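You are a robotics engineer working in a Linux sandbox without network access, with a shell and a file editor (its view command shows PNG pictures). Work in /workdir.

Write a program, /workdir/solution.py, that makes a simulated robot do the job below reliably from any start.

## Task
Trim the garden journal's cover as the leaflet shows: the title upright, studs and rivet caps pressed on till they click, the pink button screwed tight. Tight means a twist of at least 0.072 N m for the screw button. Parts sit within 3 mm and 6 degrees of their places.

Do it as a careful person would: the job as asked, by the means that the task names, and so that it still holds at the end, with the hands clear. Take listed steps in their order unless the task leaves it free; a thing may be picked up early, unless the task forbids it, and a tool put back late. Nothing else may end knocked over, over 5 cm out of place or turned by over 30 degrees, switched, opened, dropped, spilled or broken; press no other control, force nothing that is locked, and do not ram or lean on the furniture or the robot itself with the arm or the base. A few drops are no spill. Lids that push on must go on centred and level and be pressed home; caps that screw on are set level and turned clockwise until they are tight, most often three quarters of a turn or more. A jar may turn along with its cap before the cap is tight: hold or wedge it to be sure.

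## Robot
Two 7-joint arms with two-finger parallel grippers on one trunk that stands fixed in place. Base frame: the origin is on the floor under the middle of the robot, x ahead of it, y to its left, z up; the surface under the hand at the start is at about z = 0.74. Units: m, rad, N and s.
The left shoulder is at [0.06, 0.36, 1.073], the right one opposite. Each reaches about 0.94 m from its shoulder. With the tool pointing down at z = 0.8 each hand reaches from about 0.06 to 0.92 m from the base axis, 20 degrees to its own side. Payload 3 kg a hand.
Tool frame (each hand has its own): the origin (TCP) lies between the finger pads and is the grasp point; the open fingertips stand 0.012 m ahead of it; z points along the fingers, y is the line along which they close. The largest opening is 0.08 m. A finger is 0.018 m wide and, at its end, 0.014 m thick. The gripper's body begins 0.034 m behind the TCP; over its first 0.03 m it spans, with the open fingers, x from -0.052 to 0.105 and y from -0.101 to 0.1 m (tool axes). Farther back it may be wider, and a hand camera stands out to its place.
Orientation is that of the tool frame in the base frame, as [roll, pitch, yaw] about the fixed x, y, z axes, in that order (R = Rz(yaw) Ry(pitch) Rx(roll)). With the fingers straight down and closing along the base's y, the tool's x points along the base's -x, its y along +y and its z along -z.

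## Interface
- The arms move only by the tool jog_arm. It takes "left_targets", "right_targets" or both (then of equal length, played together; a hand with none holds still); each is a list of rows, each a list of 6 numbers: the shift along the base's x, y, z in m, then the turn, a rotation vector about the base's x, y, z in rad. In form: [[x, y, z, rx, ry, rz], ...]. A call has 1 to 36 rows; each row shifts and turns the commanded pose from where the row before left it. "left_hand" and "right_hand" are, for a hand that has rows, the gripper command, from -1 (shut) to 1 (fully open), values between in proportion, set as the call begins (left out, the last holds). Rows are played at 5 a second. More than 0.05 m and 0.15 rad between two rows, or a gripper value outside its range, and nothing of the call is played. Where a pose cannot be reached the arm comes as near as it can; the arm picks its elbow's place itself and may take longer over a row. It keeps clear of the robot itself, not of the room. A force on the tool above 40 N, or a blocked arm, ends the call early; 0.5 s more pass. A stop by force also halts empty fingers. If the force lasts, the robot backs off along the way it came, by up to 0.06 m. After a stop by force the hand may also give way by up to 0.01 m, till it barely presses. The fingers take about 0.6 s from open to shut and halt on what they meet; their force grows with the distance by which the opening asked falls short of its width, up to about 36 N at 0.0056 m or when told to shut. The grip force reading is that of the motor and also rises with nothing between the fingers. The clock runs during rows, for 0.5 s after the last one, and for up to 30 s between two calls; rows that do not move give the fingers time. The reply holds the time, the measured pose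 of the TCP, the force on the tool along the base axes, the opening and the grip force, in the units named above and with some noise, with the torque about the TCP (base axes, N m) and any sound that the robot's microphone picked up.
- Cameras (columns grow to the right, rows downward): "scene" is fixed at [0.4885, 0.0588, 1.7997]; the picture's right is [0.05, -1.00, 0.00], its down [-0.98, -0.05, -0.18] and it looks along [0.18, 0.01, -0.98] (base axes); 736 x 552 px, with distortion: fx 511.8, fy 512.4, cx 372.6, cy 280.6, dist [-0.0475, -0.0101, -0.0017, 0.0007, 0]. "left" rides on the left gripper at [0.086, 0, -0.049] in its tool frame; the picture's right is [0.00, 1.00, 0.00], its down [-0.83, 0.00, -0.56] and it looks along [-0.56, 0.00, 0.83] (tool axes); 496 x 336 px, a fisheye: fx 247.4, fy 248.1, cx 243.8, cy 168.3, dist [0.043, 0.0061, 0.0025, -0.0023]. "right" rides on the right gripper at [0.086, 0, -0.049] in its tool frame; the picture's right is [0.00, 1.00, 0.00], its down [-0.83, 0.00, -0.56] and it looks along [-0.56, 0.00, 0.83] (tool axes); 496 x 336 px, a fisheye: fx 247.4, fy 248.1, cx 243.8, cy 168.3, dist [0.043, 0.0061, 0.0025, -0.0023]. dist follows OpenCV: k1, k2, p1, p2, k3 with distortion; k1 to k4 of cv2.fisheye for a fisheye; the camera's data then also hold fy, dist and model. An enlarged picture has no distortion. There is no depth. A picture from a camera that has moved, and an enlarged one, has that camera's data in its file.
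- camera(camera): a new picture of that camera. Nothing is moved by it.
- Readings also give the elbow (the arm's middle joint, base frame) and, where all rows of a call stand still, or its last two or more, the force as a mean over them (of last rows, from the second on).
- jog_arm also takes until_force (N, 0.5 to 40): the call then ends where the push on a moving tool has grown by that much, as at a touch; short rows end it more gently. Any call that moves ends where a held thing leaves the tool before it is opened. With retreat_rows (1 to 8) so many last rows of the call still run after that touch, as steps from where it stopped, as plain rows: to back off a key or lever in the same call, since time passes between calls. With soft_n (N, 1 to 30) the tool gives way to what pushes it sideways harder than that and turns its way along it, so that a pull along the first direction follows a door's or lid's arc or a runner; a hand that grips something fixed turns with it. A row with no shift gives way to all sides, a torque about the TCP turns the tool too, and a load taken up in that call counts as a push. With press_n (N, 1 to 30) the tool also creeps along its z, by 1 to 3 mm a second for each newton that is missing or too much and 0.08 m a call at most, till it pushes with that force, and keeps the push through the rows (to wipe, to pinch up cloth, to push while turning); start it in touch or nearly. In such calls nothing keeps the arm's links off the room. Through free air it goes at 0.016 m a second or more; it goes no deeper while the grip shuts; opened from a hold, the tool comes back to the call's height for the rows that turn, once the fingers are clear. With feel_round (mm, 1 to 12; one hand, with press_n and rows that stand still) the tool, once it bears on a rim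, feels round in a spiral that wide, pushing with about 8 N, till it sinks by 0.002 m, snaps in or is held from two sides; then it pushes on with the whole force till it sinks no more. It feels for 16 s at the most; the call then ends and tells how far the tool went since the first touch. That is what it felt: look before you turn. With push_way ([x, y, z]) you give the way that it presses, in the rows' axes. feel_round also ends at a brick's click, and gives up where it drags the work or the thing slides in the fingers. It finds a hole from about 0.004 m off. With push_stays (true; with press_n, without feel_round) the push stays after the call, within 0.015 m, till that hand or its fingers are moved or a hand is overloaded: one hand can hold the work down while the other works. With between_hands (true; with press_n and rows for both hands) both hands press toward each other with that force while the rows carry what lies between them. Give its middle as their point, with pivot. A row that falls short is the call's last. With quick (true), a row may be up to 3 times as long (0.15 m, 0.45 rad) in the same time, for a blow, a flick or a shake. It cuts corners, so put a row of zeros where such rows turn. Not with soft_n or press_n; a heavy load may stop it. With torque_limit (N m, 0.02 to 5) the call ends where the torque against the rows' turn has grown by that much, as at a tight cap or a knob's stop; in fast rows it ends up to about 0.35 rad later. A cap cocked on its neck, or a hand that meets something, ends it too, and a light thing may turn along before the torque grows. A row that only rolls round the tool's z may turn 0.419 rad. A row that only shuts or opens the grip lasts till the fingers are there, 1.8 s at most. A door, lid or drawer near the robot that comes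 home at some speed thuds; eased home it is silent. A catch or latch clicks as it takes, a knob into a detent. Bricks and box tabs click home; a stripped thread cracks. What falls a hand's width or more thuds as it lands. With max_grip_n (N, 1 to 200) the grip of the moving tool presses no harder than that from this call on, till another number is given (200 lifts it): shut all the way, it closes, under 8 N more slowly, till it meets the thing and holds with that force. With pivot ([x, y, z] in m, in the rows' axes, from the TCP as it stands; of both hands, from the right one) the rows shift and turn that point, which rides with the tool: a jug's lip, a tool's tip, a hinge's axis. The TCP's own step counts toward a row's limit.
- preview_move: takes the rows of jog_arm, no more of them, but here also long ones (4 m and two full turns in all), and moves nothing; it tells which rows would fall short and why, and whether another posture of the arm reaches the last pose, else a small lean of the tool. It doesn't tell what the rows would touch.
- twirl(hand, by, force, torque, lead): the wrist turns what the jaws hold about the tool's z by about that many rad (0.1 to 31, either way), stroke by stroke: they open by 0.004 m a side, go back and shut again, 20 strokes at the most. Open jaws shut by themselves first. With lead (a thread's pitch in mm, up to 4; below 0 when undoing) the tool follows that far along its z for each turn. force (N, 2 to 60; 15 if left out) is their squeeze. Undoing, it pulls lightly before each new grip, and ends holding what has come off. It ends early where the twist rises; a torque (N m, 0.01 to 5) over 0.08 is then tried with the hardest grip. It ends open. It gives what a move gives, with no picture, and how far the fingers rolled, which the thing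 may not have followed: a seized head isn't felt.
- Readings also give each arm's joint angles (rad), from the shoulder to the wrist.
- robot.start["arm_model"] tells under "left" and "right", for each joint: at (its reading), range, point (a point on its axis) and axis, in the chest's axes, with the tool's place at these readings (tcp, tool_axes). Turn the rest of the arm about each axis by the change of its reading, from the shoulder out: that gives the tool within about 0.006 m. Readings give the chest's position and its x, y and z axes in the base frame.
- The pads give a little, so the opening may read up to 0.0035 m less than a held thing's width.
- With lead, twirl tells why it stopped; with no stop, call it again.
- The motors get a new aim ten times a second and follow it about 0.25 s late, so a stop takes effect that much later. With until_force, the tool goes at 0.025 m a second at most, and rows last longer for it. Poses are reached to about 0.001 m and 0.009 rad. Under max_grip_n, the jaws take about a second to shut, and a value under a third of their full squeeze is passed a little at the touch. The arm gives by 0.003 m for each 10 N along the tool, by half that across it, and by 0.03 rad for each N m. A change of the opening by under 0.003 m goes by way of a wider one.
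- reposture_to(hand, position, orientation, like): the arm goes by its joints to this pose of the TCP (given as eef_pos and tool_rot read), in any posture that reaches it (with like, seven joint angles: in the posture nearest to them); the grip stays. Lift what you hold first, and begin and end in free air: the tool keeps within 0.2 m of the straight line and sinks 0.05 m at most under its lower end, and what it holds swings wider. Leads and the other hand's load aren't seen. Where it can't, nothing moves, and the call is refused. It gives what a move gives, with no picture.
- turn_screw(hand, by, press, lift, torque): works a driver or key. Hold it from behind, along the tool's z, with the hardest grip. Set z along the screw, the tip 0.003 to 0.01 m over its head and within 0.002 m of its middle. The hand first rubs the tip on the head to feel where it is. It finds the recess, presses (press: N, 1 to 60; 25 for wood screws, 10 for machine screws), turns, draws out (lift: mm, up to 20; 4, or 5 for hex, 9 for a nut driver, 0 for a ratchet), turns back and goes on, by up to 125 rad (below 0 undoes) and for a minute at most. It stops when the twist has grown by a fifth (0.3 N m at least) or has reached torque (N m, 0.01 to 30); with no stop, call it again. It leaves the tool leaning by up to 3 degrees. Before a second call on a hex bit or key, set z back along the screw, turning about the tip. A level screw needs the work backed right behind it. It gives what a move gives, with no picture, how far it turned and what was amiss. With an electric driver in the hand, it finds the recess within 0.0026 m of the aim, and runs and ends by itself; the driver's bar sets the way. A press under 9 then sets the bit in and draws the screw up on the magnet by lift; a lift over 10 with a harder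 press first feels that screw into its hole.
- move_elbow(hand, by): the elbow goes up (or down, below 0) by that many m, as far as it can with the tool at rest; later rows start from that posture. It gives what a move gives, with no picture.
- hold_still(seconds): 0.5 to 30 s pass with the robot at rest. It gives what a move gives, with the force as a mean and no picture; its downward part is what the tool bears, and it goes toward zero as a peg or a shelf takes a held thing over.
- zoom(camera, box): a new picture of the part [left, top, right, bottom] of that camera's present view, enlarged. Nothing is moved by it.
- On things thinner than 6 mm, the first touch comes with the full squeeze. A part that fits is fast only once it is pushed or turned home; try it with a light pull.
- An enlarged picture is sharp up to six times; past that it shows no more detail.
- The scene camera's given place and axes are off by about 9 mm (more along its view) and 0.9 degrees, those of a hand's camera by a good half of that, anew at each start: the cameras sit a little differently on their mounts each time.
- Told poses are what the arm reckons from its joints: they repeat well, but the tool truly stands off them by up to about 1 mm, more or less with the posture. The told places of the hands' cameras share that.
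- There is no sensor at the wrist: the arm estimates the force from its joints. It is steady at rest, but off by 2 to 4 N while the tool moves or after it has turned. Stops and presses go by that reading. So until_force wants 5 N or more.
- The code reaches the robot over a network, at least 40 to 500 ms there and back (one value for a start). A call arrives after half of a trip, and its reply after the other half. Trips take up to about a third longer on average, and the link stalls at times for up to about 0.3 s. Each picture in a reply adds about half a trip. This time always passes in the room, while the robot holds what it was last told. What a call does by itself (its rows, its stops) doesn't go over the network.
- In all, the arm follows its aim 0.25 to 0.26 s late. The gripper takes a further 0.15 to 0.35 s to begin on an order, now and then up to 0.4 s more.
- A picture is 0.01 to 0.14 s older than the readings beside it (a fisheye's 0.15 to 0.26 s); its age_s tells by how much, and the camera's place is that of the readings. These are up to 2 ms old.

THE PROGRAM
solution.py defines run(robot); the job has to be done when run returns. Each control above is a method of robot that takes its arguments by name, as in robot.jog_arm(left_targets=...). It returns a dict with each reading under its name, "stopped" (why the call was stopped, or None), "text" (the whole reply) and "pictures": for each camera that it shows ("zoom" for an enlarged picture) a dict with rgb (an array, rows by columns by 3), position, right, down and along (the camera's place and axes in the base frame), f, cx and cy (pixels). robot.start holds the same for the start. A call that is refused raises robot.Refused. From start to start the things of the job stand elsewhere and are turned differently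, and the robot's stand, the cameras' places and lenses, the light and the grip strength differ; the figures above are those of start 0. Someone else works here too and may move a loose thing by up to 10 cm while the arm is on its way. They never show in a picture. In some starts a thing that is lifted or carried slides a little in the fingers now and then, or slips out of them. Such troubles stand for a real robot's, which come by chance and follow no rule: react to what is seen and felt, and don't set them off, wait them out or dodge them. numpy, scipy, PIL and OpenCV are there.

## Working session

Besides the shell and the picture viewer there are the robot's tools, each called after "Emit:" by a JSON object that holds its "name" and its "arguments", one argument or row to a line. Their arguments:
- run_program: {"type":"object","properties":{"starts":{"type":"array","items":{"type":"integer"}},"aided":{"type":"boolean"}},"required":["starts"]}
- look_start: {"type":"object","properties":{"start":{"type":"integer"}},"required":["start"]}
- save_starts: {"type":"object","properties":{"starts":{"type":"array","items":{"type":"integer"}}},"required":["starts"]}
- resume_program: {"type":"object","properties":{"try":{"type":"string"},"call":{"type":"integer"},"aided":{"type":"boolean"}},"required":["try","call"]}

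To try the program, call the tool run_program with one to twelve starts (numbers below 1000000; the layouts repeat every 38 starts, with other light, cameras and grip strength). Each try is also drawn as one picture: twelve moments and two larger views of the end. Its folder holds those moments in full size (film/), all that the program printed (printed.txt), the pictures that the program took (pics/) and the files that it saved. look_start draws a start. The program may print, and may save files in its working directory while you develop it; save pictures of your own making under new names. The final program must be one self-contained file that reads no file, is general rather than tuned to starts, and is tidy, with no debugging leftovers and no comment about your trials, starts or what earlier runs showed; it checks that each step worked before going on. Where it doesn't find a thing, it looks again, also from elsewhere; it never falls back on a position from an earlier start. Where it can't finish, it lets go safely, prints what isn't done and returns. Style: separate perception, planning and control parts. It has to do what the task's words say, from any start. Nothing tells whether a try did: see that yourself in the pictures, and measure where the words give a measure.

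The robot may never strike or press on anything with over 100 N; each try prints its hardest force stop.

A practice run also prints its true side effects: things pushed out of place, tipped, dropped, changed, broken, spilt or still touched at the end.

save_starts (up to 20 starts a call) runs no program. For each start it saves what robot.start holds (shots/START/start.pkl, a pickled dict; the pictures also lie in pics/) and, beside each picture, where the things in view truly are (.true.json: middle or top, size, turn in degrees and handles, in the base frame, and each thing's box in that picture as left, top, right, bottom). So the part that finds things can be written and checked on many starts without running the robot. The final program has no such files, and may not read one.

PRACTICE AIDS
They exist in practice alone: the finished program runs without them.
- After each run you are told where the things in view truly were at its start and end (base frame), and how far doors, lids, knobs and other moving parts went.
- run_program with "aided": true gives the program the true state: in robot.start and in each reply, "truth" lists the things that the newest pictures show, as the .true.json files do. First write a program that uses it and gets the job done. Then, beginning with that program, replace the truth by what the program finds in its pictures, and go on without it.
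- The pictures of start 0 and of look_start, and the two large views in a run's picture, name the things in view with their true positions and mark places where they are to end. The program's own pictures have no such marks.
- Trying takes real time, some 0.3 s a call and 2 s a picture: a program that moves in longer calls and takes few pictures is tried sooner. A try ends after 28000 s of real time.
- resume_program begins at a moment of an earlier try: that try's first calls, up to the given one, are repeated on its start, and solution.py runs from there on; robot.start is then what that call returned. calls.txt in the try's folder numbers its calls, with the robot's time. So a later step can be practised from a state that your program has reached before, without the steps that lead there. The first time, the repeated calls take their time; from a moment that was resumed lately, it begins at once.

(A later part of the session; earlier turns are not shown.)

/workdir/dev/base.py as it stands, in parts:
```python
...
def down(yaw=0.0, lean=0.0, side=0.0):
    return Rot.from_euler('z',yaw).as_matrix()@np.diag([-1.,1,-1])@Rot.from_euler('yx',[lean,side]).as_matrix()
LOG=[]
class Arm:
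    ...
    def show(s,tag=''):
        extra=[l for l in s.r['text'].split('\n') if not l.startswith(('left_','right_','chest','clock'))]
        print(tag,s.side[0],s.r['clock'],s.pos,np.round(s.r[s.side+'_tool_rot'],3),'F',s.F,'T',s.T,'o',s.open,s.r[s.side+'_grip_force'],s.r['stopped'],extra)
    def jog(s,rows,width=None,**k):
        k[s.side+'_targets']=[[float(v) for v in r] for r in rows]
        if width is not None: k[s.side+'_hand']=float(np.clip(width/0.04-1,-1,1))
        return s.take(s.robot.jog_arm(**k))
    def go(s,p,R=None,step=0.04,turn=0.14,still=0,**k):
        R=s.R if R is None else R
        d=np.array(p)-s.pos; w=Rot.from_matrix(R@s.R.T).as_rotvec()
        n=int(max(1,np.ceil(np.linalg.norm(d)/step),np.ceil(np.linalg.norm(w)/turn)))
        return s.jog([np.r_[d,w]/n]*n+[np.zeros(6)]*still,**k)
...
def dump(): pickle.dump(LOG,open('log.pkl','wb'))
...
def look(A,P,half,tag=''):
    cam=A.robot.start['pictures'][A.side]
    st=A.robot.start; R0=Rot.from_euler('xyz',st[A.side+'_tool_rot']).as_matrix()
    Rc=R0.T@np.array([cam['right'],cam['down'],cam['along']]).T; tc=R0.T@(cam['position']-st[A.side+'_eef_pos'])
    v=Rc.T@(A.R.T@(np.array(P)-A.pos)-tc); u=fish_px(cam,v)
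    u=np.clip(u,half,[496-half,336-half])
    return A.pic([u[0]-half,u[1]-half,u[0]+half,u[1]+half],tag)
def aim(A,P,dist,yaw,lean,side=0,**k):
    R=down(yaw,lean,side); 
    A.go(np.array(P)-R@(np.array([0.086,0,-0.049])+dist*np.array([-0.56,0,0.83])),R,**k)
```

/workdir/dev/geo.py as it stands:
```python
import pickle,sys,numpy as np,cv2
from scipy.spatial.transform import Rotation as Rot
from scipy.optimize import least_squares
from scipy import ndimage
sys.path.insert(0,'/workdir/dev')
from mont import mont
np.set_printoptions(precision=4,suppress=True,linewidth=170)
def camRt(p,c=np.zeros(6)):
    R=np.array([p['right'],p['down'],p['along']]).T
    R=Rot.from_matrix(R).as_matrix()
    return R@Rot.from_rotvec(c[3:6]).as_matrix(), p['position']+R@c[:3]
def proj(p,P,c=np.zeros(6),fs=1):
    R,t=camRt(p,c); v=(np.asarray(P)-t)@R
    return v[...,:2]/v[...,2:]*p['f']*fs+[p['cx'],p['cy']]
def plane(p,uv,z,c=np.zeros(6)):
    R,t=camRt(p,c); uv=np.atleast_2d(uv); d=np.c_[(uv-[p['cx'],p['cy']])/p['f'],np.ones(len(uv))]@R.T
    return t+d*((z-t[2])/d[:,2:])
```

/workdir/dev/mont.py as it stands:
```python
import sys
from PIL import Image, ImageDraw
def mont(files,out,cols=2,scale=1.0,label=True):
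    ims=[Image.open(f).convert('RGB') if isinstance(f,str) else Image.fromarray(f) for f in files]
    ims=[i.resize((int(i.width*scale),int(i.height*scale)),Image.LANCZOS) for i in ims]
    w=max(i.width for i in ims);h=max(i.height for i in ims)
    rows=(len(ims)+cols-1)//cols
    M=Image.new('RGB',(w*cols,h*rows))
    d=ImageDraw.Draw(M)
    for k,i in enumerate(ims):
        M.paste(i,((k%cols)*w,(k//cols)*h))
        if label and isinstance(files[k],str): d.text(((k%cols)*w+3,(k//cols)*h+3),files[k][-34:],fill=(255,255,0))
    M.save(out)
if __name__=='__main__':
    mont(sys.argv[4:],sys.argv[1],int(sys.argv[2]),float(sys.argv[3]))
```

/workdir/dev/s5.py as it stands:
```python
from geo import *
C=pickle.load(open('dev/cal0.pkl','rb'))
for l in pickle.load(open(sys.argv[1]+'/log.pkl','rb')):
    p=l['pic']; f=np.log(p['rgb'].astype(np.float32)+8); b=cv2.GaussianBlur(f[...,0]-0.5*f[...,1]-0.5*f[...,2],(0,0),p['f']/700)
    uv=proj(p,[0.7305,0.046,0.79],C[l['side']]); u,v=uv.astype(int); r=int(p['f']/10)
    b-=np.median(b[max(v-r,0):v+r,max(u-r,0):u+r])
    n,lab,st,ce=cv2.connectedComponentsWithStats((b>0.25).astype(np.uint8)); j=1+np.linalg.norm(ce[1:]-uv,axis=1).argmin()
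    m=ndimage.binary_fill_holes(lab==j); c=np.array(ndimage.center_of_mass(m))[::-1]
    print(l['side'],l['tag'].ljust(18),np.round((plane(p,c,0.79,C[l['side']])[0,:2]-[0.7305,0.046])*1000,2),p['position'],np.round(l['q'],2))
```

```bash
cd /workdir; python3 dev/s5.py runs/005_start0
```

```text
left arrive             [ 0.19 -0.09] [0.6448 0.0451 0.8786] [ 0.34  0.9   0.13  1.33 -0.13  0.92  0.5 ]
left again              [1.  0.1] [0.6447 0.0452 0.8785] [ 0.34  0.9   0.13  1.33 -0.13  0.92  0.5 ]
left settled            [1.08 0.04] [0.6448 0.0452 0.8786] [ 0.34  0.9   0.13  1.33 -0.13  0.92  0.51]
left zoom30             [1.05 0.02] [0.6448 0.0452 0.8786] [ 0.34  0.9   0.13  1.33 -0.13  0.92  0.51]
left zoom50             [ 1.1 -0. ] [0.6448 0.0452 0.8786] [ 0.34  0.9   0.13  1.33 -0.13  0.92  0.51]
left zoom61             [ 1.13 -0.  ] [0.6448 0.0452 0.8786] [ 0.34  0.9   0.13  1.33 -0.13  0.92  0.51]
left zoom80             [1.21 0.03] [0.6448 0.0452 0.8786] [ 0.34  0.9   0.13  1.33 -0.13  0.92  0.51]
left zoom100            [ 1.31 -0.03] [0.6448 0.0452 0.8786] [ 0.34  0.9   0.13  1.33 -0.13  0.92  0.51]
left off                [1.09 0.02] [0.6448 0.0452 0.8786] [ 0.34  0.9   0.13  1.33 -0.13  0.92  0.51]
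left off                [ 1.07 -0.01] [0.6448 0.0452 0.8786] [ 0.34  0.9   0.13  1.33 -0.13  0.92  0.51]
left from[0.03, 0, 0]   [ 1.07 -0.06] [0.6443 0.0451 0.8785] [ 0.34  0.9   0.13  1.33 -0.13  0.91  0.5 ]
left from[-0.03, 0, 0]  [ 1.11 -0.01] [0.6443 0.0454 0.8781] [ 0.34  0.9   0.13  1.33 -0.13  0.91  0.5 ]
left from[0, 0.03, 0]   [0.94 0.  ] [0.6446 0.0453 0.8789] [ 0.35  0.9   0.13  1.33 -0.13  0.92  0.5 ]
left from[0, -0.03, 0]  [1.31 0.07] [0.6448 0.0452 0.8786] [ 0.35  0.9   0.12  1.33 -0.12  0.92  0.5 ]
left yaw0.8             [0.61 0.52] [ 0.6699 -0.0149  0.8786] [ 0.45  0.89 -0.02  1.34  0.02  0.9   1.22]
left yaw0               [0.63 0.11] [0.6441 0.0447 0.8786] [ 0.36  0.9   0.11  1.33 -0.12  0.92  0.5 ]
left yaw-0.8            [ 0.79 -0.79] [0.6709 0.1075 0.8802] [ 0.25  0.92  0.26  1.32 -0.25  0.94 -0.24]
left yaw-1.57           [-0.07 -0.89] [0.7301 0.1321 0.8785] [ 0.16  0.94  0.38  1.32 -0.38  0.95 -0.95]
left yaw-2.3            [-0.52 -0.71] [0.7872 0.1101 0.8792] [ 0.07  0.98  0.52  1.31 -0.52  0.99 -1.61]
left yaw0               [0.8  0.04] [0.6445 0.0464 0.8796] [ 0.35  0.9   0.12  1.33 -0.12  0.92  0.5 ]
left elbow-0.05         [0.58 0.22] [0.644  0.0459 0.8796] [-0.13  1.13  0.87  1.28 -0.88  1.12  0.82]
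left elbow-0.1          [0.27 0.26] [0.6441 0.046  0.8792] [-0.31  1.6   1.52  1.25 -1.59  1.52  0.94]
left elbow0.15          [1.09 0.06] [0.6442 0.046  0.8793] [ 0.26  0.91  0.24  1.33 -0.24  0.93  0.56]
right arrive             [-0.46 -0.17] [0.6445 0.0466 0.8775] [ 0.46  1.1   0.16  0.96 -0.16  1.09  0.61]
right again              [-0.3 -0.1] [0.6446 0.0466 0.8777] [ 0.46  1.1   0.16  0.96 -0.16  1.09  0.61]
right settled            [-0.31 -0.25] [0.6447 0.0454 0.8768] [ 0.46  1.1   0.16  0.97 -0.16  1.08  0.61]
right from[0.03, 0, 0]   [-0.93 -0.22] [0.6713 0.0449 0.8769] [ 0.48  1.35  0.15  0.5  -0.15  1.29  0.56]
right from[-0.03, 0, 0]  [-0.1  -0.31] [0.6711 0.0453 0.877 ] [ 0.48  1.35  0.15  0.5  -0.15  1.29  0.56]
right from[0, 0.03, 0]   [-0.65  0.03] [0.6707 0.0465 0.8768] [ 0.49  1.36  0.15  0.49 -0.15  1.3   0.56]
right from[0, -0.03, 0]  [-0.71 -0.  ] [0.6705 0.0461 0.877 ] [ 0.5   1.34  0.09  0.52 -0.09  1.29  0.55]
right yaw0.8             [-0.81  0.3 ] [0.6708 0.1082 0.8777] [ 0.55  1.09 -0.01  0.97  0.01  1.08  1.34]
right yaw0               [-0.85  0.03] [0.6446 0.0467 0.8787] [ 0.49  1.1   0.11  0.96 -0.11  1.09  0.58]
right yaw-0.8            [-0.71 -0.41] [ 0.6708 -0.0153  0.8782] [ 0.42  1.11  0.22  0.96 -0.23  1.09 -0.17]
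right yaw-1.57           [-0.28 -0.55] [ 0.7313 -0.0399  0.8793] [ 0.37  1.13  0.33  0.95 -0.33  1.12 -0.9 ]
right yaw-2.3            [-0.1  -0.57] [ 0.7876 -0.0187  0.8781] [ 0.31  1.14  0.43  0.96 -0.43  1.12 -1.6 ]
right yaw0               [-0.63 -0.06] [0.6447 0.0458 0.8782] [ 0.5   1.09  0.08  0.98 -0.08  1.08  0.57]
right elbow-0.05         [-0.91 -0.24] [0.6448 0.0454 0.8785] [ 0.09  1.34  1.01  0.92 -1.03  1.29  0.86]
right elbow-0.1          [-1.05 -0.13] [0.6443 0.0454 0.8782] [ 0.01  1.69  1.69  0.9  -1.74  1.59  0.9 ]
right elbow0.15          [-0.72 -0.31] [0.6448 0.0454 0.8783] [ 0.35  1.12  0.35  0.96 -0.35  1.11  0.67]
```

```bash
cd /workdir; cat > dev/s6.py <<'E'
from geo import *
import json
L=pickle.load(open('runs/004_start0/log.pkl','rb'))
ims=[]
for i in (32,33,35,48):
    im=L[i]['pic']['rgb']
    if i==48: im=cv2.resize(im[100:348,200:448],(496,496),interpolation=cv2.INTER_CUBIC)
    im=(255*(im/255.)**0.5).astype(np.uint8); im=cv2.resize(im,(744,744),interpolation=cv2.INTER_CUBIC)
    ims.append(im[60:660])
mont(ims,'v/a.png',2,1)
for s in range(20):
    T={}
    for c in('scene','left','right'):
        for t in json.load(open(f'shots/{s}/pics/000_{c}.true.json'))['things']: T[(t['name'],*t['centre'])]=t
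    o=[]
    for k,t in T.items():
        x,y,_=t['centre']; dl,dr=np.hypot(x-.06,y-.36),np.hypot(x-.06,y+.36)
        if 'journal' in k[0]: J=(x,y)
        if min(dl,dr)>0.78 and 'rest' not in k[0]: o.append(f"{k[0].split()[1]} ({x},{y}) {dl:.2f}/{dr:.2f}")
    print(s,len(T),J,o)
E
python3 dev/s6.py
```

```text
0 15 (0.74, 0.05) ['stud (0.855,-0.237) 0.99/0.80', 'cap (0.874,0.162) 0.84/0.97']
1 15 (0.69, 0.15) ['stud (0.773,-0.035) 0.82/0.78', 'cap (0.824,-0.032) 0.86/0.83']
2 16 (0.69, 0.1) ['stud (0.87,-0.184) 0.98/0.83', 'cap (0.845,0.097) 0.83/0.91']
3 16 (0.74, 0.1) ['card (0.855,0.315) 0.80/1.04', 'stud (0.852,-0.3) 1.03/0.79', 'cap (0.869,-0.068) 0.92/0.86', 'cap (0.814,-0.116) 0.89/0.79', 'button (0.884,0.044) 0.88/0.92']
4 16 (0.69, 0.1) ['stud (0.814,-0.063) 0.86/0.81']
5 16 (0.74, 0.1) []
6 16 (0.74, 0.2) ['card (0.864,0.434) 0.81/1.13', 'stud (0.801,0.031) 0.81/0.84']
7 16 (0.69, 0.15) ['charm (0.768,-0.015) 0.80/0.79', 'stud (0.828,-0.058) 0.87/0.83', 'cap (0.819,-0.014) 0.85/0.83']
8 16 (0.69, 0.0) ['stud (0.834,-0.163) 0.93/0.80']
9 16 (0.69, 0.1) ['stud (0.774,-0.022) 0.81/0.79', 'cap (0.794,-0.092) 0.86/0.78', 'button (0.825,-0.136) 0.91/0.80']
10 16 (0.69, 0.15) ['stud (0.81,0.017) 0.82/0.84', 'cap (0.827,-0.077) 0.88/0.82']
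11 16 (0.69, 0.0) ['cap (0.831,0.044) 0.83/0.87', 'button (0.846,-0.361) 1.07/0.79']
12 16 (0.69, 0.0) ['stud (0.832,-0.074) 0.89/0.82']
13 16 (0.69, 0.15) ['cap (0.883,-0.086) 0.94/0.87']
14 16 (0.69, 0.15) []
15 16 (0.74, 0.1) ['stud (0.886,-0.043) 0.92/0.88', 'stud (0.858,-0.171) 0.96/0.82', 'cap (0.843,-0.014) 0.87/0.86']
16 16 (0.69, 0.05) []
17 16 (0.74, 0.05) ['stud (0.876,0.185) 0.83/0.98', 'button (0.885,-0.193) 0.99/0.84']
18 16 (0.69, 0.05) ['charm (0.81,-0.09) 0.87/0.80', 'cap (0.906,-0.167) 1.00/0.87']
19 16 (0.69, 0.1) []
```

View /workdir/v/a.png

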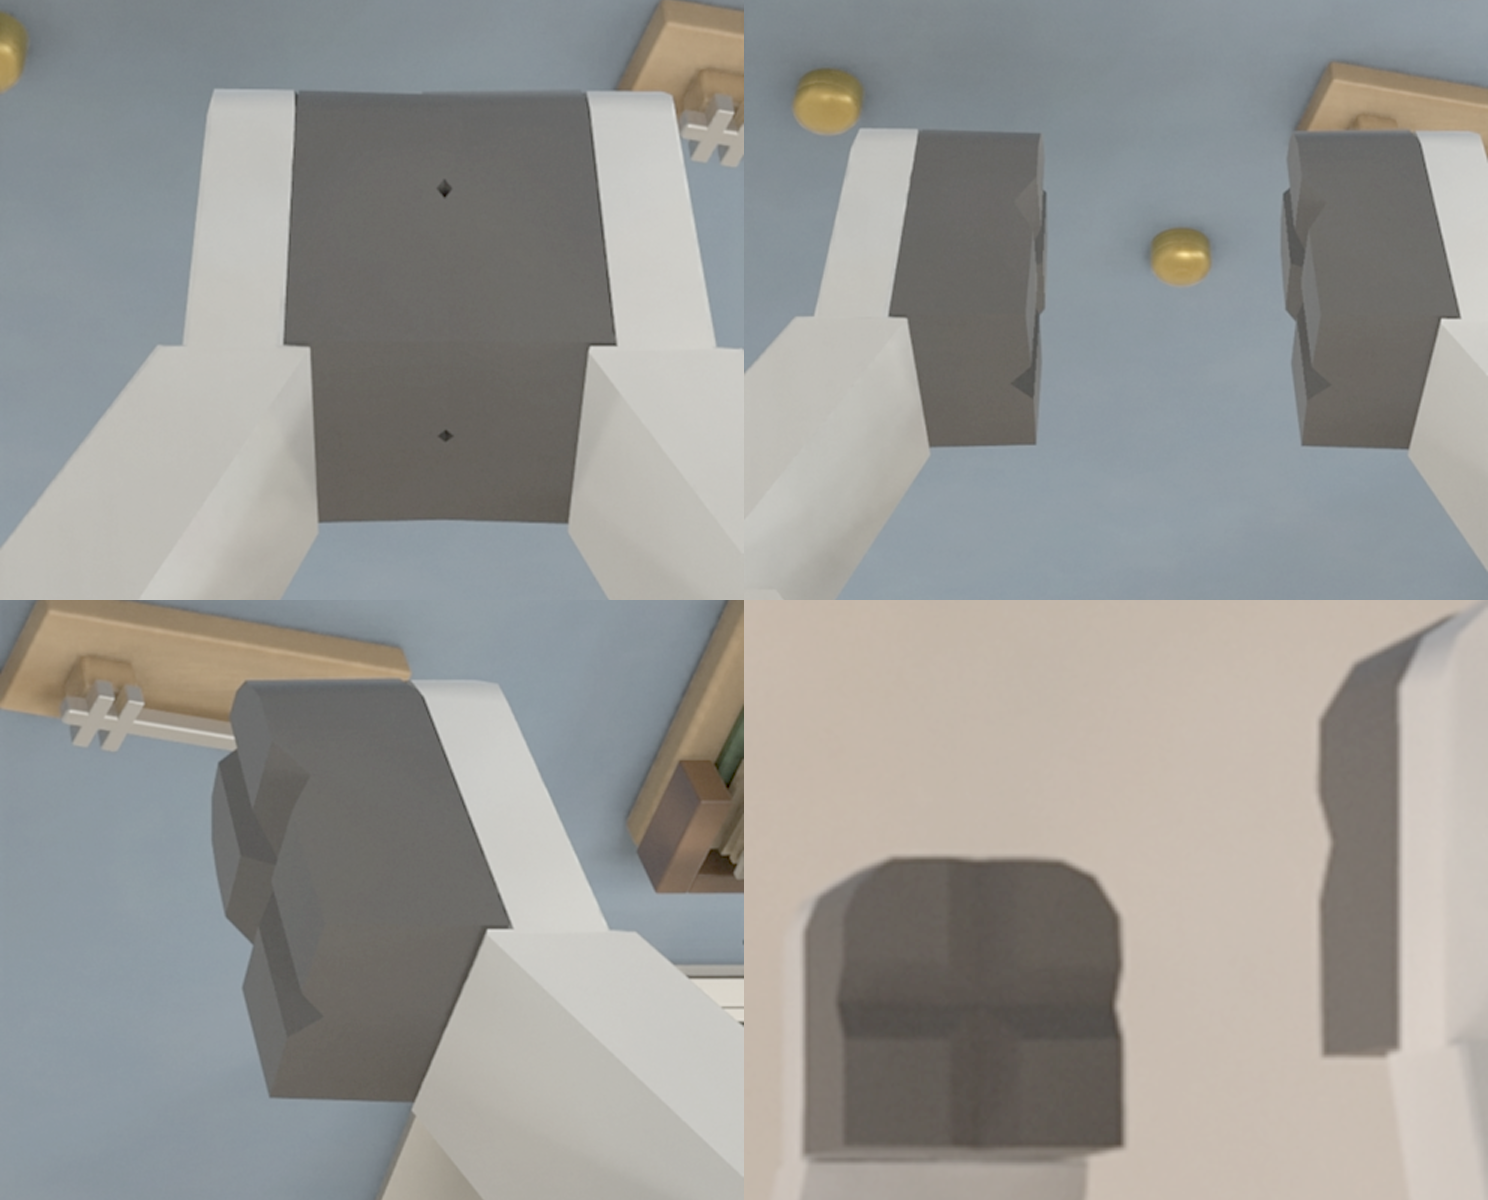

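```bash
cd /workdir; cat > dev/s7.py <<'E'
from geo import *
L=pickle.load(open('runs/004_start0/log.pkl','rb'));C=pickle.load(open('dev/cal0.pkl','rb'))
Rs=[];ts=[]
for l in L:
    R,t=camRt(l['pic']); Rs.append(l['R'].T@R); ts.append(l['R'].T@(t-l['pos']))
Rm=Rot.from_matrix(Rs).mean().as_matrix(); tm=np.median(ts,0); np.set_printoptions(precision=5); print(Rm,tm,np.std(ts,0)); np.set_printoptions(precision=2)
def ray(i,u,v):
    p=L[i]['pic']; return np.array([((u+.5)/1.5-.5-p['cx'])/p['f'],((v+60.5)/1.5-.5-p['cy'])/p['f'],1])
c=C['right']; Rc=Rm@Rot.from_rotvec(c[3:]).as_matrix(); tc=tm+Rm@c[:3]; print(tc*1000)
for n,a,b,cc,d in (('A',(284,343),(616,344),(889,316),(1461,318)),('B',(319,522),(569,523),(930,446),(1409,448)),('C',(296,91),(587,92),(918,131),(1413,131)),('D',(310,347),(590,347),(907,318),(1441,319))):
    a,b=ray(32,*a),ray(32,*b); cc,d=ray(33,cc[0]-744,cc[1]),ray(33,d[0]-744,d[1])
    z=0.0202/((d-cc)[0]-(b-a)[0]); print(n,z,[(tc+Rc@(r*z))*1000 for r in (a,b,cc,d)])
def onx(r,x): d=Rc@r; return (tc+d*(x-tc[0])/d[0])*1000
print('notch',onx(ray(32,444.5,188),0.009),onx(ray(32,445.5,435.5),0),'A',onx(ray(32,284,343),.009),onx(ray(32,616,344),.009),'B',onx(ray(32,319,522),-.009),'C',onx(ray(32,296,91),.008),'outer',onx(ray(32,184,343),.009),onx(ray(32,213,92),.008),'inner',onx(ray(33,1036-744,444),-.009),onx(ray(33,1302-744,445),-.009))
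import pickle
for s in (0,1,2,3,4):
    st=pickle.load(open(f'shots/{s}/start.pkl','rb')); p=st['pictures']['left']; R,t=camRt(p); R0=Rot.from_euler('xyz',st['left_tool_rot']).as_matrix()
    print(s,p['f'],p['cx'],p['cy'],p['dist'].tolist(),p['rgb'].shape,(R0.T@R)[:,2]*100,R0.T@(t-st['left_eef_pos'])*1000,st['chest position'],st['chest axes'])
E
python3 dev/s7.py
```

```text
[[-0.00011 -0.82668 -0.56267]
 [ 1.       0.00021 -0.0005 ]
 [ 0.00053 -0.56267  0.82668]] [ 0.08595 -0.00017 -0.0488 ] [0.00035 0.00039 0.00038]
[ 89.53  -3.46 -53.95]
A 0.07790352339241916 [array([16.11, -8.04, -9.54]), array([16.04,  6.99, -9.52]), array([ 16.1 , -18.06,  -9.6 ]), array([15.92, 17.17, -9.55])]
B 0.08653851689403766 [array([ 0.5 , -6.79, -9.65]), array([ 0.43,  5.79, -9.64]), array([  0.58, -16.87,  -9.65]), array([ 0.4 , 15.9 , -9.61])]
C 0.09089105593448525 [array([14.9 , -8.17,  5.31]), array([14.82,  7.2 ,  5.33]), array([ 14.87, -18.41,   5.24]), array([14.8 , 17.16,  5.36])]
D 0.07785042269549063 [array([16.  , -6.86, -9.67]), array([15.98,  5.81, -9.63]), array([ 16.04, -16.94,  -9.69]), array([15.92, 15.93, -9.61])]
notch [ 9.   -0.26  3.64] [ 0.   -0.28 -4.96] A [ 9.   -8.48 -5.25] [ 9.    7.99 -5.26] B [-9.   -7.14 -4.93] C [ 8.   -8.61 10.78] outer [  9.   -13.45  -5.26] [  8.   -13.39  10.71] inner [ -9.   -10.29  -4.71] [-9.    9.88 -4.74]
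0 247.4 243.8 168.3 [0.043, 0.0061, 0.0025, -0.0023] (336, 496, 3) [-56.32  -0.11  82.63] [ 86.2   -0.23 -48.87] [0.0, -0.0002, 1.0731] [[1.0, 0.0004, 0.0], [-0.0004, 1.0, 0.0], [0.0, 0.0, 1.0]]
1 247.4 243.8 168.3 [0.043, 0.0061, 0.0025, -0.0023] (336, 496, 3) [-56.22   0.11  82.7 ] [ 86.5    0.02 -49.3 ] [-0.0, 0.0002, 1.0729] [[1.0, 0.0, 0.0], [0.0, 1.0, 0.0], [0.0, 0.0, 1.0]]
2 247.4 243.8 168.3 [0.043, 0.0061, 0.0025, -0.0023] (336, 496, 3) [-56.11   0.09  82.77] [ 86.1   -0.42 -48.8 ] [-0.0001, -0.0, 1.073] [[1.0, 0.0, 0.0], [0.0, 1.0, 0.0], [0.0, 0.0, 1.0]]
3 247.4 243.8 168.3 [0.043, 0.0061, 0.0025, -0.0023] (336, 496, 3) [-56.14  -0.02  82.76] [ 86.3    0.08 -48.8 ] [-0.0001, -0.0001, 1.0729] [[1.0, 0.0004, 0.0], [-0.0004, 1.0, 0.0], [0.0, 0.0, 1.0]]
4 247.4 243.8 168.3 [0.043, 0.0061, 0.0025, -0.0023] (336, 496, 3) [-56.17  -0.02  82.74] [ 86.5   -0.09 -48.5 ] [-0.0002, -0.0002, 1.0731] [[1.0, 0.0004, 0.0], [-0.0004, 1.0, 0.0], [0.0, 0.0, 1.0]]
```

```bash
cd /workdir; cat > dev/s5.py <<'E'
from geo import *
C=pickle.load(open('dev/cal0.pkl','rb'))
Rm=np.array([[0,-0.82708,-0.56208],[1,0,0],[0,-0.56208,0.82708]]); tm=np.array([0.0862,0,-0.0488])
st=pickle.load(open('shots/0/start.pkl','rb'))
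def fk(side,q):
    m=st['arm_model'][side]; p=np.array(m['tcp']); R=np.array(m['tool_axes']).T
    for i in range(6,-1,-1):
        a=np.array(m['axis'][i]); Q=Rot.from_rotvec(a/np.linalg.norm(a)*(q[i]-m['at'][i])).as_matrix(); p=m['point'][i]+Q@(p-m['point'][i]); R=Q@R
    return p+[0,0,1.073],R
for l in pickle.load(open(sys.argv[1]+'/log.pkl','rb')):
    if l['tag'][:3] in('zoo','off'): continue
    p=l['pic']; f=np.log(p['rgb'].astype(np.float32)+8); b=cv2.GaussianBlur(f[...,0]-0.5*f[...,1]-0.5*f[...,2],(0,0),p['f']/700)
    uv=proj(p,[0.7305,0.046,0.79],C[l['side']]); u,v=uv.astype(int); r=int(p['f']/10)
    b-=np.median(b[max(v-r,0):v+r,max(u-r,0):u+r])
    n,lab,s_,ce=cv2.connectedComponentsWithStats((b>0.25).astype(np.uint8)); j=1+np.linalg.norm(ce[1:]-uv,axis=1).argmin()
    m=ndimage.binary_fill_holes(lab==j); c=np.array(ndimage.center_of_mass(m))[::-1]
    R,t=camRt(p); Rt=R@Rm.T; pt=t-Rt@tm
    p2=dict(p); Rc=l['R']@Rm; p2.update(position=l['pos']+l['R']@tm,right=Rc[:,0],down=Rc[:,1],along=Rc[:,2])
    g=lambda p: np.round((plane(p,c,0.79,C[l['side']])[0,:2]-[0.7305,0.046])*1000,2)
    pf,Rf=fk(l['side'],l['q'])
    print(l['side'][0],l['tag'].ljust(18),g(p),g(p2),'dp',np.round((pt-l['pos'])*1000,1),'dR',np.round(Rot.from_matrix(Rt@l['R'].T).as_rotvec()*1000,1),'fk',np.round((pf-l['pos'])*1000,1))
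E
python3 dev/s5.py runs/005_start0
```

```text
l arrive             [ 0.19 -0.09] [0.74 0.37] dp [-0.2 -0.5 -0.3] dR [ 0.3  0.6 -0.4] fk [ 0.1  0.4 -0.6]
l again              [1.  0.1] [1.73 0.47] dp [-0.3 -0.4 -0.4] dR [ 0.4  0.4 -0.6] fk [ 0.1  0.4 -0.6]
l settled            [1.08 0.04] [0.65 0.47] dp [ 0.1 -0.4  0.3] dR [-1.8 -1.5 -0.6] fk [-0.  -1.   0.7]
l from[0.03, 0, 0]   [ 1.07 -0.06] [0.69 0.38] dp [ 0.1 -0.4  0.3] dR [-1.9  0.3 -0.5] fk [-0.3 -1.2 -0.4]
l from[-0.03, 0, 0]  [ 1.11 -0.01] [0.86 0.31] dp [-0.2 -0.3  0.4] dR [-1.7 -1.6 -0.6] fk [-0.2 -0.4  0. ]
l from[0, 0.03, 0]   [0.94 0.  ] [0.7  0.33] dp [ 0.1 -0.3  0.1] dR [-1.7 -1.6 -0.6] fk [ 0.4 -0.1  0.5]
l from[0, -0.03, 0]  [1.31 0.07] [0.67 0.32] dp [ 0.3 -0.2  0.3] dR [-1.8 -1.6 -0.8] fk [ 0.   0.6 -0.6]
l yaw0.8             [0.61 0.52] [0.58 0.55] dp [-0.1 -0.1  0.1] dR [ 0.3 -0.8 -0.5] fk [ 0.1  0.7 -0.3]
l yaw0               [0.63 0.11] [0.7  0.21] dp [-0.1 -0.1  0. ] dR [-0.1 -0.9  1.1] fk [ 0.1  1.1 -0.7]
l yaw-0.8            [ 0.79 -0.79] [ 0.72 -0.16] dp [-0.1 -0.5  0.2] dR [ 0.3 -1.   0.1] fk [0.5 0.2 0. ]
l yaw-1.57           [-0.07 -0.89] [ 0.19 -0.07] dp [-0.3 -0.5  0.3] dR [-0.7 -1.3  1.3] fk [ 0.5 -0.2  0.8]
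l yaw-2.3            [-0.52 -0.71] [0.07 0.1 ] dp [-0.4 -0.5  0.4] dR [-0.9 -0.6  0.6] fk [0.6 0.8 0.3]
l yaw0               [0.8  0.04] [0.67 0.23] dp [-0.2 -0.2  0.3] dR [-0.5 -0.7 -1. ] fk [-0.2 -0.3  0.3]
l elbow-0.05         [0.58 0.22] [0.32 0.56] dp [-0.2 -0.3  0.4] dR [-0.1 -0.4 -0.8] fk [-0.2  0.3 -0.2]
l elbow-0.1          [0.27 0.26] [-0.02  0.45] dp [-0.2 -0.2  0.4] dR [ 0.2 -2.1 -0.7] fk [-0.7  0.2 -0.9]
l elbow0.15          [1.09 0.06] [0.71 0.36] dp [ 0.  -0.3  0.3] dR [-0.4 -1.   0.8] fk [ 0.2  0.1 -0.6]
r arrive             [-0.46 -0.17] [-0.89 -0.37] dp [ 0.6  0.2 -0.3] dR [ 0.4 -2.3  1.2] fk [0.1 0.6 0.6]
r again              [-0.3 -0.1] [-1.06 -0.31] dp [ 0.7  0.2 -0.1] dR [ 0.6 -2.4  1.1] fk [0.1 0.6 0.6]
r settled            [-0.31 -0.25] [-1.15 -0.24] dp [0.8 0.  0. ] dR [-0.3 -0.3  1.2] fk [0.1 1.1 0.5]
r from[0.03, 0, 0]   [-0.93 -0.22] [-0.83 -0.01] dp [ 0.4 -0.1 -0.8] dR [-1.4 -1.6 -1. ] fk [-0.3  0.2 -1.2]
r from[-0.03, 0, 0]  [-0.1  -0.31] [-0.7  -0.28] dp [0.6 0.  0. ] dR [-0.2 -1.4  1.3] fk [ 0.3 -0.4 -0.7]
r from[0, 0.03, 0]   [-0.65  0.03] [-0.94 -0.07] dp [ 0.5  0.2 -0.3] dR [-0.5 -0.1  1.2] fk [-0.7  0.8 -0.5]
r from[0, -0.03, 0]  [-0.71 -0.  ] [-0.86 -0.04] dp [ 0.4  0.1 -0.4] dR [-1.1 -0.7  1.3] fk [-0.   0.6  0.2]
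r yaw0.8             [-0.81  0.3 ] [-0.72 -0.13] dp [ 0.3  0.  -0.6] dR [-0.7 -1.   0.3] fk [-0.4  0.1 -0.6]
r yaw0               [-0.85  0.03] [-0.85 -0.26] dp [ 0.3  0.3 -0.3] dR [-0.8 -1.1 -1.2] fk [ 0.2  0.2 -0.2]
r yaw-0.8            [-0.71 -0.41] [-0.95 -0.55] dp [ 0.4  0.4 -0.4] dR [-0.3 -1.7 -1.4] fk [-0.   0.5  0.1]
r yaw-1.57           [-0.28 -0.55] [-0.4  -0.69] dp [ 0.1  0.3 -0.1] dR [ 0.2 -0.6 -0.7] fk [-0.2  0.4  0.8]
r yaw-2.3            [-0.1  -0.57] [-0.4  -0.38] dp [ 0.   0.1 -0.4] dR [-0.2  0.5 -0.5] fk [-0.   0.7  0.8]
r yaw0               [-0.63 -0.06] [-0.72 -0.03] dp [ 0.4 -0.  -0.4] dR [ 0.4 -0.4  0.1] fk [-0.3 -0.3 -0.4]
r elbow-0.05         [-0.91 -0.24] [-0.92  0.02] dp [ 0.5 -0.2 -0.6] dR [-0.4 -0.5 -0.7] fk [ 0.4 -0.4 -0. ]
r elbow-0.1          [-1.05 -0.13] [-1.17  0.14] dp [ 0.5 -0.2 -0.5] dR [-0.7 -2.1 -0.6] fk [0.  0.1 0.5]
r elbow0.15          [-0.72 -0.31] [-0.73 -0.06] dp [ 0.4 -0.2 -0.5] dR [-0.5 -0.5 -0.7] fk [-0.5  0.5 -0.2]
```

```bash
cd /workdir; cat > dev/e4.py <<'E'
def run(robot):
    L=Arm(robot,'left');R=Arm(robot,'right')
    L.go([0.73,0.05,0.83],down(-0.8),still=2);L.show()
    for d in ([.0003,0,0],)*4+([0,.0003,0],)*4+([-.0003,-.0003,0],)*4+([0,0,0],[0,0,-.01],[0,0,0],[0,0,0.01],[0,0,0],[0,0,0]):
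        L.jog([np.r_[d,0,0,0],np.zeros(6)]); print(d,L.pos,L.r['left_tool_rot'],L.F)
    J=np.array([0.7305,0.046,0.786])
    for o in ([0,0,0],[.0594,.035,0],[-.053,.024,0],[-.053,-.006,0],[-.074,.054,0]):
        for yaw in (0,-1.57):
            L.go(J+o+[0,0,0.045],down(yaw),still=2); look(L,J+o,42,'post')
    L.go([0.6,0.3,0.95],down(0))
    for yaw in (0,1.57):
        R.go([0.55,-0.25,0.95],down(yaw),width=0.03,still=2)
        aim(L,[0.55,-0.25,1.0],0.45,-1.57,-0.95,still=2);L.show();look(L,[0.55,-0.25,1.04],85,'G'); LOG[-1]['other']=(R.pos,R.R)
    dump()
E
cat dev/base.py dev/e4.py > solution.py
```

```text
(no output)
```

Emit:
{"name": "run_program", "arguments": {
  "starts": [0],
  "aided": true
}}

```text
start 0: the program ran to its end; ended at 75 s after 46 calls; force stops 0; side effects: none; picture: runs/006_start0/film.png
truly, at the start (base frame, m): title card middle [0.811, 0.305, 0.758], turned -91.0 degrees; label frame middle [0.746, 0.307, 0.759], turned -91.0 degrees; lace rosette middle [0.675, 0.343, 0.759], turned -91.0 degrees; copper bezel middle [0.673, 0.26, 0.76], turned -91.0 degrees; key charm middle [0.789, -0.154, 0.759], turned -104.0 degrees; corner stud middle [0.855, -0.237, 0.746], turned -89.0 degrees; corner stud middle [0.57, -0.045, 0.746], turned -159.0 degrees; corner stud middle [0.59, 0.145, 0.746], turned -32.0 degrees; corner stud middle [0.774, -0.347, 0.746], turned 62.0 degrees; rivet cap middle [0.639, -0.264, 0.745], turned 177.0 degrees; rivet cap middle [0.688, -0.268, 0.745], turned 158.0 degrees; rivet cap middle [0.874, 0.162, 0.745], turned 74.0 degrees; screw button middle [0.71, -0.16, 0.748], turned 102.0 degrees; peg board middle [0.739, 0.307, 0.751], turned -91.0 degrees; garden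 journal middle [0.74, 0.05, 0.774], turned -90.0 degrees
truly, at the end (base frame, m): title card middle [0.811, 0.305, 0.758], turned -91.0 degrees; label frame middle [0.746, 0.307, 0.759], turned -91.0 degrees; lace rosette middle [0.675, 0.343, 0.759], turned -91.0 degrees; copper bezel middle [0.673, 0.26, 0.76], turned -91.0 degrees; key charm middle [0.789, -0.154, 0.759], turned -104.0 degrees; corner stud middle [0.855, -0.237, 0.746], turned -89.0 degrees; corner stud middle [0.57, -0.045, 0.746], turned -159.0 degrees; corner stud middle [0.59, 0.145, 0.746], turned -32.0 degrees; corner stud middle [0.774, -0.347, 0.746], turned 62.0 degrees; rivet cap middle [0.639, -0.264, 0.745], turned 177.0 degrees; rivet cap middle [0.688, -0.268, 0.745], turned 158.0 degrees; rivet cap middle [0.874, 0.162, 0.745], turned 74.0 degrees; screw button middle [0.71, -0.16, 0.748], turned 102.0 degrees; charm rest middle [0.789, -0.153, 0.751], turned -104.0 degrees; garden journal middle [0.74, 0.05, 0.774], turned -90.0 degrees; peg board middle [0.739, 0.307, 0.751], turned -91.0 degrees
 l 3.0 [0.7291 0.0505 0.8303] [-3.14  0.    2.34] F [-0.5 -0.6  1.4] T [-0.04 -0.04 -0.2 ] o 0.0799 0.0 None ["left joints allow a turn about the tool's z of: [3.665, -2.618]"]
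[0.0003, 0, 0] [0.7299 0.0504 0.8306] [-3.14, 0.0, 2.34] [-1.3 -0.7  1.5]
[0.0003, 0, 0] [0.7299 0.0504 0.8306] [-3.14, 0.0, 2.34] [-1.2 -0.6  1.7]
[0.0003, 0, 0] [0.7299 0.0504 0.8306] [-3.14, 0.0, 2.34] [-1.2 -0.7  1.8]
[0.0003, 0, 0] [0.7309 0.0504 0.8305] [-3.14, 0.0, 2.34] [-1.6 -0.6  1.4]
[0, 0.0003, 0] [0.7309 0.0504 0.8307] [-3.14, 0.0, 2.34] [-1.9 -0.6  1.3]
[0, 0.0003, 0] [0.7309 0.0504 0.8306] [-3.14, 0.0, 2.34] [-1.7 -0.7  1.2]
[0, 0.0003, 0] [0.7309 0.0504 0.8306] [-3.14, 0.0, 2.34] [-1.6 -0.6  1.4]
[0, 0.0003, 0] [0.731  0.0515 0.8307] [-3.14, 0.0, 2.34] [-1.7 -0.7  1. ]
[-0.0003, -0.0003, 0] [0.731  0.0514 0.8306] [-3.14, 0.0, 2.34] [-1.8 -0.7  1.2]
[-0.0003, -0.0003, 0] [0.7301 0.0504 0.8306] [-3.14, 0.0, 2.34] [-0.6 -0.3  0.7]
[-0.0003, -0.0003, 0] [0.7301 0.0505 0.8305] [-3.14, 0.0, 2.34] [-0.7 -0.2  0.8]
[-0.0003, -0.0003, 0] [0.7301 0.0505 0.8305] [-3.14, 0.0, 2.34] [-0.5 -0.3  0.6]
[0, 0, 0] [0.7301 0.0505 0.8305] [-3.14, 0.0, 2.34] [-0.7 -0.2  0.7]
[0, 0, -0.01] [0.7291 0.0504 0.8205] [-3.14, 0.0, 2.34] [-0.6 -0.1  1.4]
[0, 0, 0] [0.7292 0.0504 0.8206] [-3.14, 0.0, 2.34] [-0.5 -0.1  1.3]
[0, 0, 0.01] [0.7299 0.0503 0.8299] [-3.14, 0.0, 2.34] [-0.8 -0.1  0.5]
[0, 0, 0] [0.7298 0.0502 0.8297] [-3.14, 0.0, 2.34] [-0.9 -0.1  0.5]
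[0, 0, 0] [0.7298 0.0502 0.8298] [-3.14, 0.0, 2.34] [-0.8 -0.2  0.6]
 l 69.0 [0.5498 0.1107 1.0535] [3.133 0.946 1.564] F [-1.1  1.2  2.1] T [ 0.21  0.05 -0.29] o 0.0799 0.0 None ["left joints allow a turn about the tool's z of: [1.571, -4.014]"]
 l 74.2 [0.5498 0.1108 1.0533] [3.133 0.946 1.565] F [-0.8  1.   2.1] T [ 0.3  0.1 -0.4] o 0.0799 0.1 None ["left joints allow a turn about the tool's z of: [1.571, -4.014]"]
```

```bash
cd /workdir; cat > dev/s8.py <<'E'
from geo import *
C=pickle.load(open('dev/cal0.pkl','rb'))
L=[l for l in pickle.load(open('runs/006_start0/log.pkl','rb')) if l['tag']=='G']
ims=[]
for l in L:
    p0,R0=l['other']; a,b=np.meshgrid(np.arange(-.14,.14,.0004),np.arange(.26,-.03,-.0004))
    uv=proj(l['pic'],p0+np.dstack([a,0*a,b]),C['left']).astype(np.float32)
    im=cv2.remap(l['pic']['rgb'],uv[...,0],uv[...,1],cv2.INTER_CUBIC)
    for k in range(0,700,50):
        im[::3,k]=(0,255,0); im[k,::3]=(0,255,0)
        cv2.putText(im,str(int(k*.4-140)),(k,720),0,.4,(255,255,0)); cv2.putText(im,str(int(260-k*.4)),(0,k),0,.4,(255,255,0))
    ims.append(im)
mont(ims,'v/a.png',2,1)
E
python3 dev/s8.py
```

```text
(no output)
```

View /workdir/v/a.png

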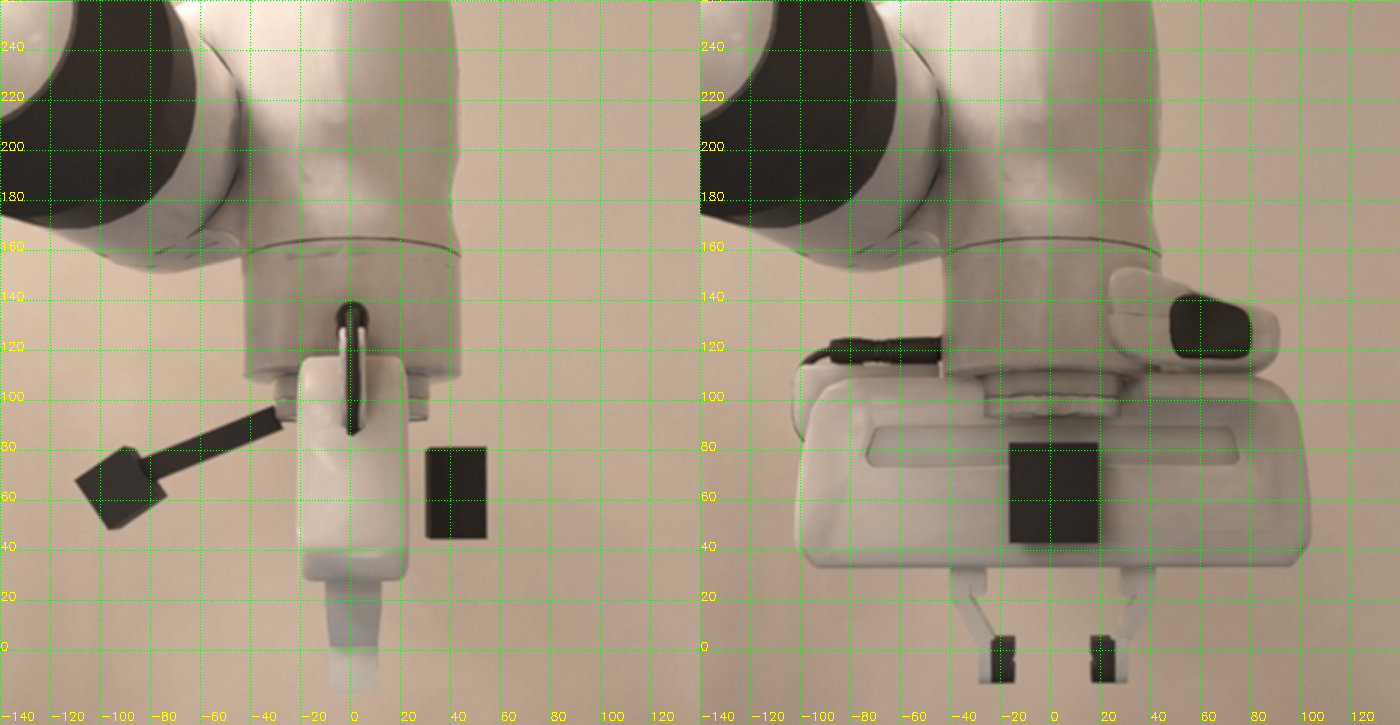

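```bash
cd /workdir; cat > dev/e5.py <<'E'
def run(robot):
    L=Arm(robot,'left')
    P=np.array([0.73,0.05,0.85]);L.go(P,down(-0.8),still=2)
    c=np.zeros(3)
    def seq(name,calls,**k):
        nonlocal c
        print(name)
        o=[]
        for rows in calls:
            rows=np.atleast_2d(rows)*1e-3; c=c+rows.sum(0)
            L.jog([np.r_[d,0,0,0] for d in rows]+[np.zeros(6)],**k); m=(L.pos-P)*1000
            o.append('(%.1f %.1f %.1f>%.1f %.1f %.1f)'%(*(c*1000),*m))
        print(' '.join(o),L.r['left_tool_rot'])
    seq('x+',[[.2,0,0]]*14); seq('x-',[[-.2,0,0]]*14)
    seq('detour',[[[0,0,3],[.2,0,-3]]]*8)
    seq('down',[[0,0,-1.5]]*6);seq('up',[[0,0,1.5]]*4)
    seq('down y',[[0,.2,-1.5]]*8)
    seq('down until',[[0,-.2,-1.5]]*6,until_force=8)
E
cat dev/base.py dev/e5.py > solution.py
```

```text
(no output)
```

Emit:
{"name": "run_program", "arguments": {
  "starts": [0],
  "aided": true
}}

```text
start 0: the program ran to its end; ended at 72 s after 61 calls; force stops 0; side effects: none; picture: runs/007_start0/film.png
truly, at the start (base frame, m): title card middle [0.811, 0.305, 0.758], turned -91.0 degrees; label frame middle [0.746, 0.307, 0.759], turned -91.0 degrees; lace rosette middle [0.675, 0.343, 0.759], turned -91.0 degrees; copper bezel middle [0.673, 0.26, 0.76], turned -91.0 degrees; key charm middle [0.789, -0.154, 0.759], turned -104.0 degrees; corner stud middle [0.855, -0.237, 0.746], turned -89.0 degrees; corner stud middle [0.57, -0.045, 0.746], turned -159.0 degrees; corner stud middle [0.59, 0.145, 0.746], turned -32.0 degrees; corner stud middle [0.774, -0.347, 0.746], turned 62.0 degrees; rivet cap middle [0.639, -0.264, 0.745], turned 177.0 degrees; rivet cap middle [0.688, -0.268, 0.745], turned 158.0 degrees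; rivet cap middle [0.874, 0.162, 0.745], turned 74.0 degrees; screw button middle [0.71, -0.16, 0.748], turned 102.0 degrees; peg board middle [0.739, 0.307, 0.751], turned -91.0 degrees; garden journal middle [0.74, 0.05, 0.774], turned -90.0 degrees
truly, at the end (base frame, m): title card middle [0.811, 0.305, 0.758], turned -91.0 degrees; label frame middle [0.746, 0.307, 0.759], turned -91.0 degrees; lace rosette middle [0.675, 0.343, 0.759], turned -91.0 degrees; copper bezel middle [0.673, 0.26, 0.76], turned -91.0 degrees; key charm middle [0.789, -0.154, 0.759], turned -104.0 degrees; corner stud middle [0.855, -0.237, 0.746], turned -89.0 degrees; corner stud middle [0.57, -0.045, 0.746], turned -159.0 degrees; corner stud middle [0.59, 0.145, 0.746], turned -32.0 degrees; corner stud middle [0.774, -0.347, 0.746], turned 62.0 degrees; rivet cap middle [0.639, -0.264, 0.745], turned 177.0 degrees; rivet cap middle [0.688, -0.268, 0.745], turned 158.0 degrees; rivet cap middle [0.874, 0.162, 0.745], turned 74.0 degrees; screw button middle [0.71, -0.16, 0.748], turned 102.0 degrees; garden journal middle [0.74, 0.05, 0.774], turned -90.0 degrees; charm rest middle [0.789, -0.153, 0.751], turned -104.0 degrees; peg board middle [0.739, 0.307, 0.751], turned -91.0 degrees
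x+
(0.2 0.0 0.0>0.1 -0.4 0.5) (0.4 0.0 0.0>1.1 -0.2 0.2) (0.6 0.0 0.0>1.1 -0.2 0.4) (0.8 0.0 0.0>1.1 -0.2 0.4) (1.0 0.0 0.0>1.1 -0.2 0.4) (1.2 0.0 0.0>1.1 -0.2 0.4) (1.4 0.0 0.0>2.1 -0.3 0.0) (1.6 0.0 0.0>2.1 -0.3 0.2) (1.8 0.0 0.0>2.1 -0.3 0.2) (2.0 0.0 0.0>2.1 -0.3 0.2) (2.2 0.0 0.0>2.1 -0.3 0.2) (2.4 0.0 0.0>3.1 0.0 0.4) (2.6 0.0 0.0>3.1 0.0 0.6) (2.8 0.0 0.0>3.1 0.0 0.5) [-3.14, -0.002, 2.344]
x-
(2.6 0.0 0.0>3.1 0.0 0.6) (2.4 0.0 0.0>3.1 0.0 0.6) (2.2 0.0 0.0>3.1 0.0 0.6) (2.0 0.0 0.0>2.4 -0.1 0.2) (1.8 0.0 0.0>2.4 -0.1 0.2) (1.6 0.0 0.0>2.4 -0.2 0.2) (1.4 0.0 0.0>1.5 -0.2 0.4) (1.2 0.0 0.0>1.5 -0.2 0.2) (1.0 0.0 0.0>1.5 -0.2 0.3) (0.8 0.0 0.0>1.5 -0.2 0.2) (0.6 0.0 0.0>1.5 -0.2 0.3) (0.4 0.0 0.0>0.4 -0.2 0.2) (0.2 0.0 0.0>0.4 -0.2 0.0) (0.0 0.0 0.0>0.4 -0.2 0.0) [-3.14, -0.002, 2.344]
detour
(0.2 0.0 0.0>0.4 -0.3 0.3) (0.4 0.0 0.0>0.5 -0.3 -0.2) (0.6 0.0 0.0>0.5 -0.4 0.3) (0.8 0.0 0.0>1.5 -0.2 -0.1) (1.0 0.0 0.0>1.6 -0.2 0.2) (1.2 0.0 0.0>1.6 -0.2 0.1) (1.4 0.0 0.0>1.6 -0.2 0.2) (1.6 0.0 0.0>1.7 -0.2 0.1) [-3.14, -0.002, 2.344]
down
(1.6 0.0 -1.5>1.6 -0.2 -1.0) (1.6 0.0 -3.0>1.8 -0.4 -3.3) (1.6 0.0 -4.5>1.7 -0.5 -4.2) (1.6 0.0 -6.0>1.6 0.0 -5.7) (1.6 0.0 -7.5>1.6 -0.4 -6.7) (1.6 0.0 -9.0>1.8 -0.4 -8.9) [-3.14, -0.002, 2.344]
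up
(1.6 0.0 -7.5>1.8 -0.2 -7.8) (1.6 0.0 -6.0>1.8 -0.2 -6.6) (1.6 0.0 -4.5>1.7 -0.3 -4.2) (1.6 0.0 -3.0>1.7 -0.3 -3.3) [-3.14, -0.002, 2.344]
down y
(1.6 0.2 -4.5>1.9 -0.1 -4.5) (1.6 0.4 -6.0>1.7 -0.2 -5.6) (1.6 0.6 -7.5>1.6 0.6 -7.9) (1.6 0.8 -9.0>1.8 0.5 -8.8) (1.6 1.0 -10.5>1.9 0.5 -10.2) (1.6 1.2 -12.0>1.7 0.6 -11.7) (1.6 1.4 -13.5>1.6 1.5 -13.1) (1.6 1.6 -15.0>1.6 1.5 -15.2) [-3.14, -0.002, 2.344]
down until
(1.6 1.4 -16.5>1.7 1.6 -16.1) (1.6 1.2 -18.0>2.0 1.1 -18.4) (1.6 1.0 -19.5>1.9 1.3 -19.4) (1.6 0.8 -21.0>2.1 0.5 -20.9) (1.6 0.6 -22.5>2.2 0.5 -22.3) (1.6 0.4 -24.0>2.0 0.5 -23.7) [-3.14, -0.002, 2.344]
```

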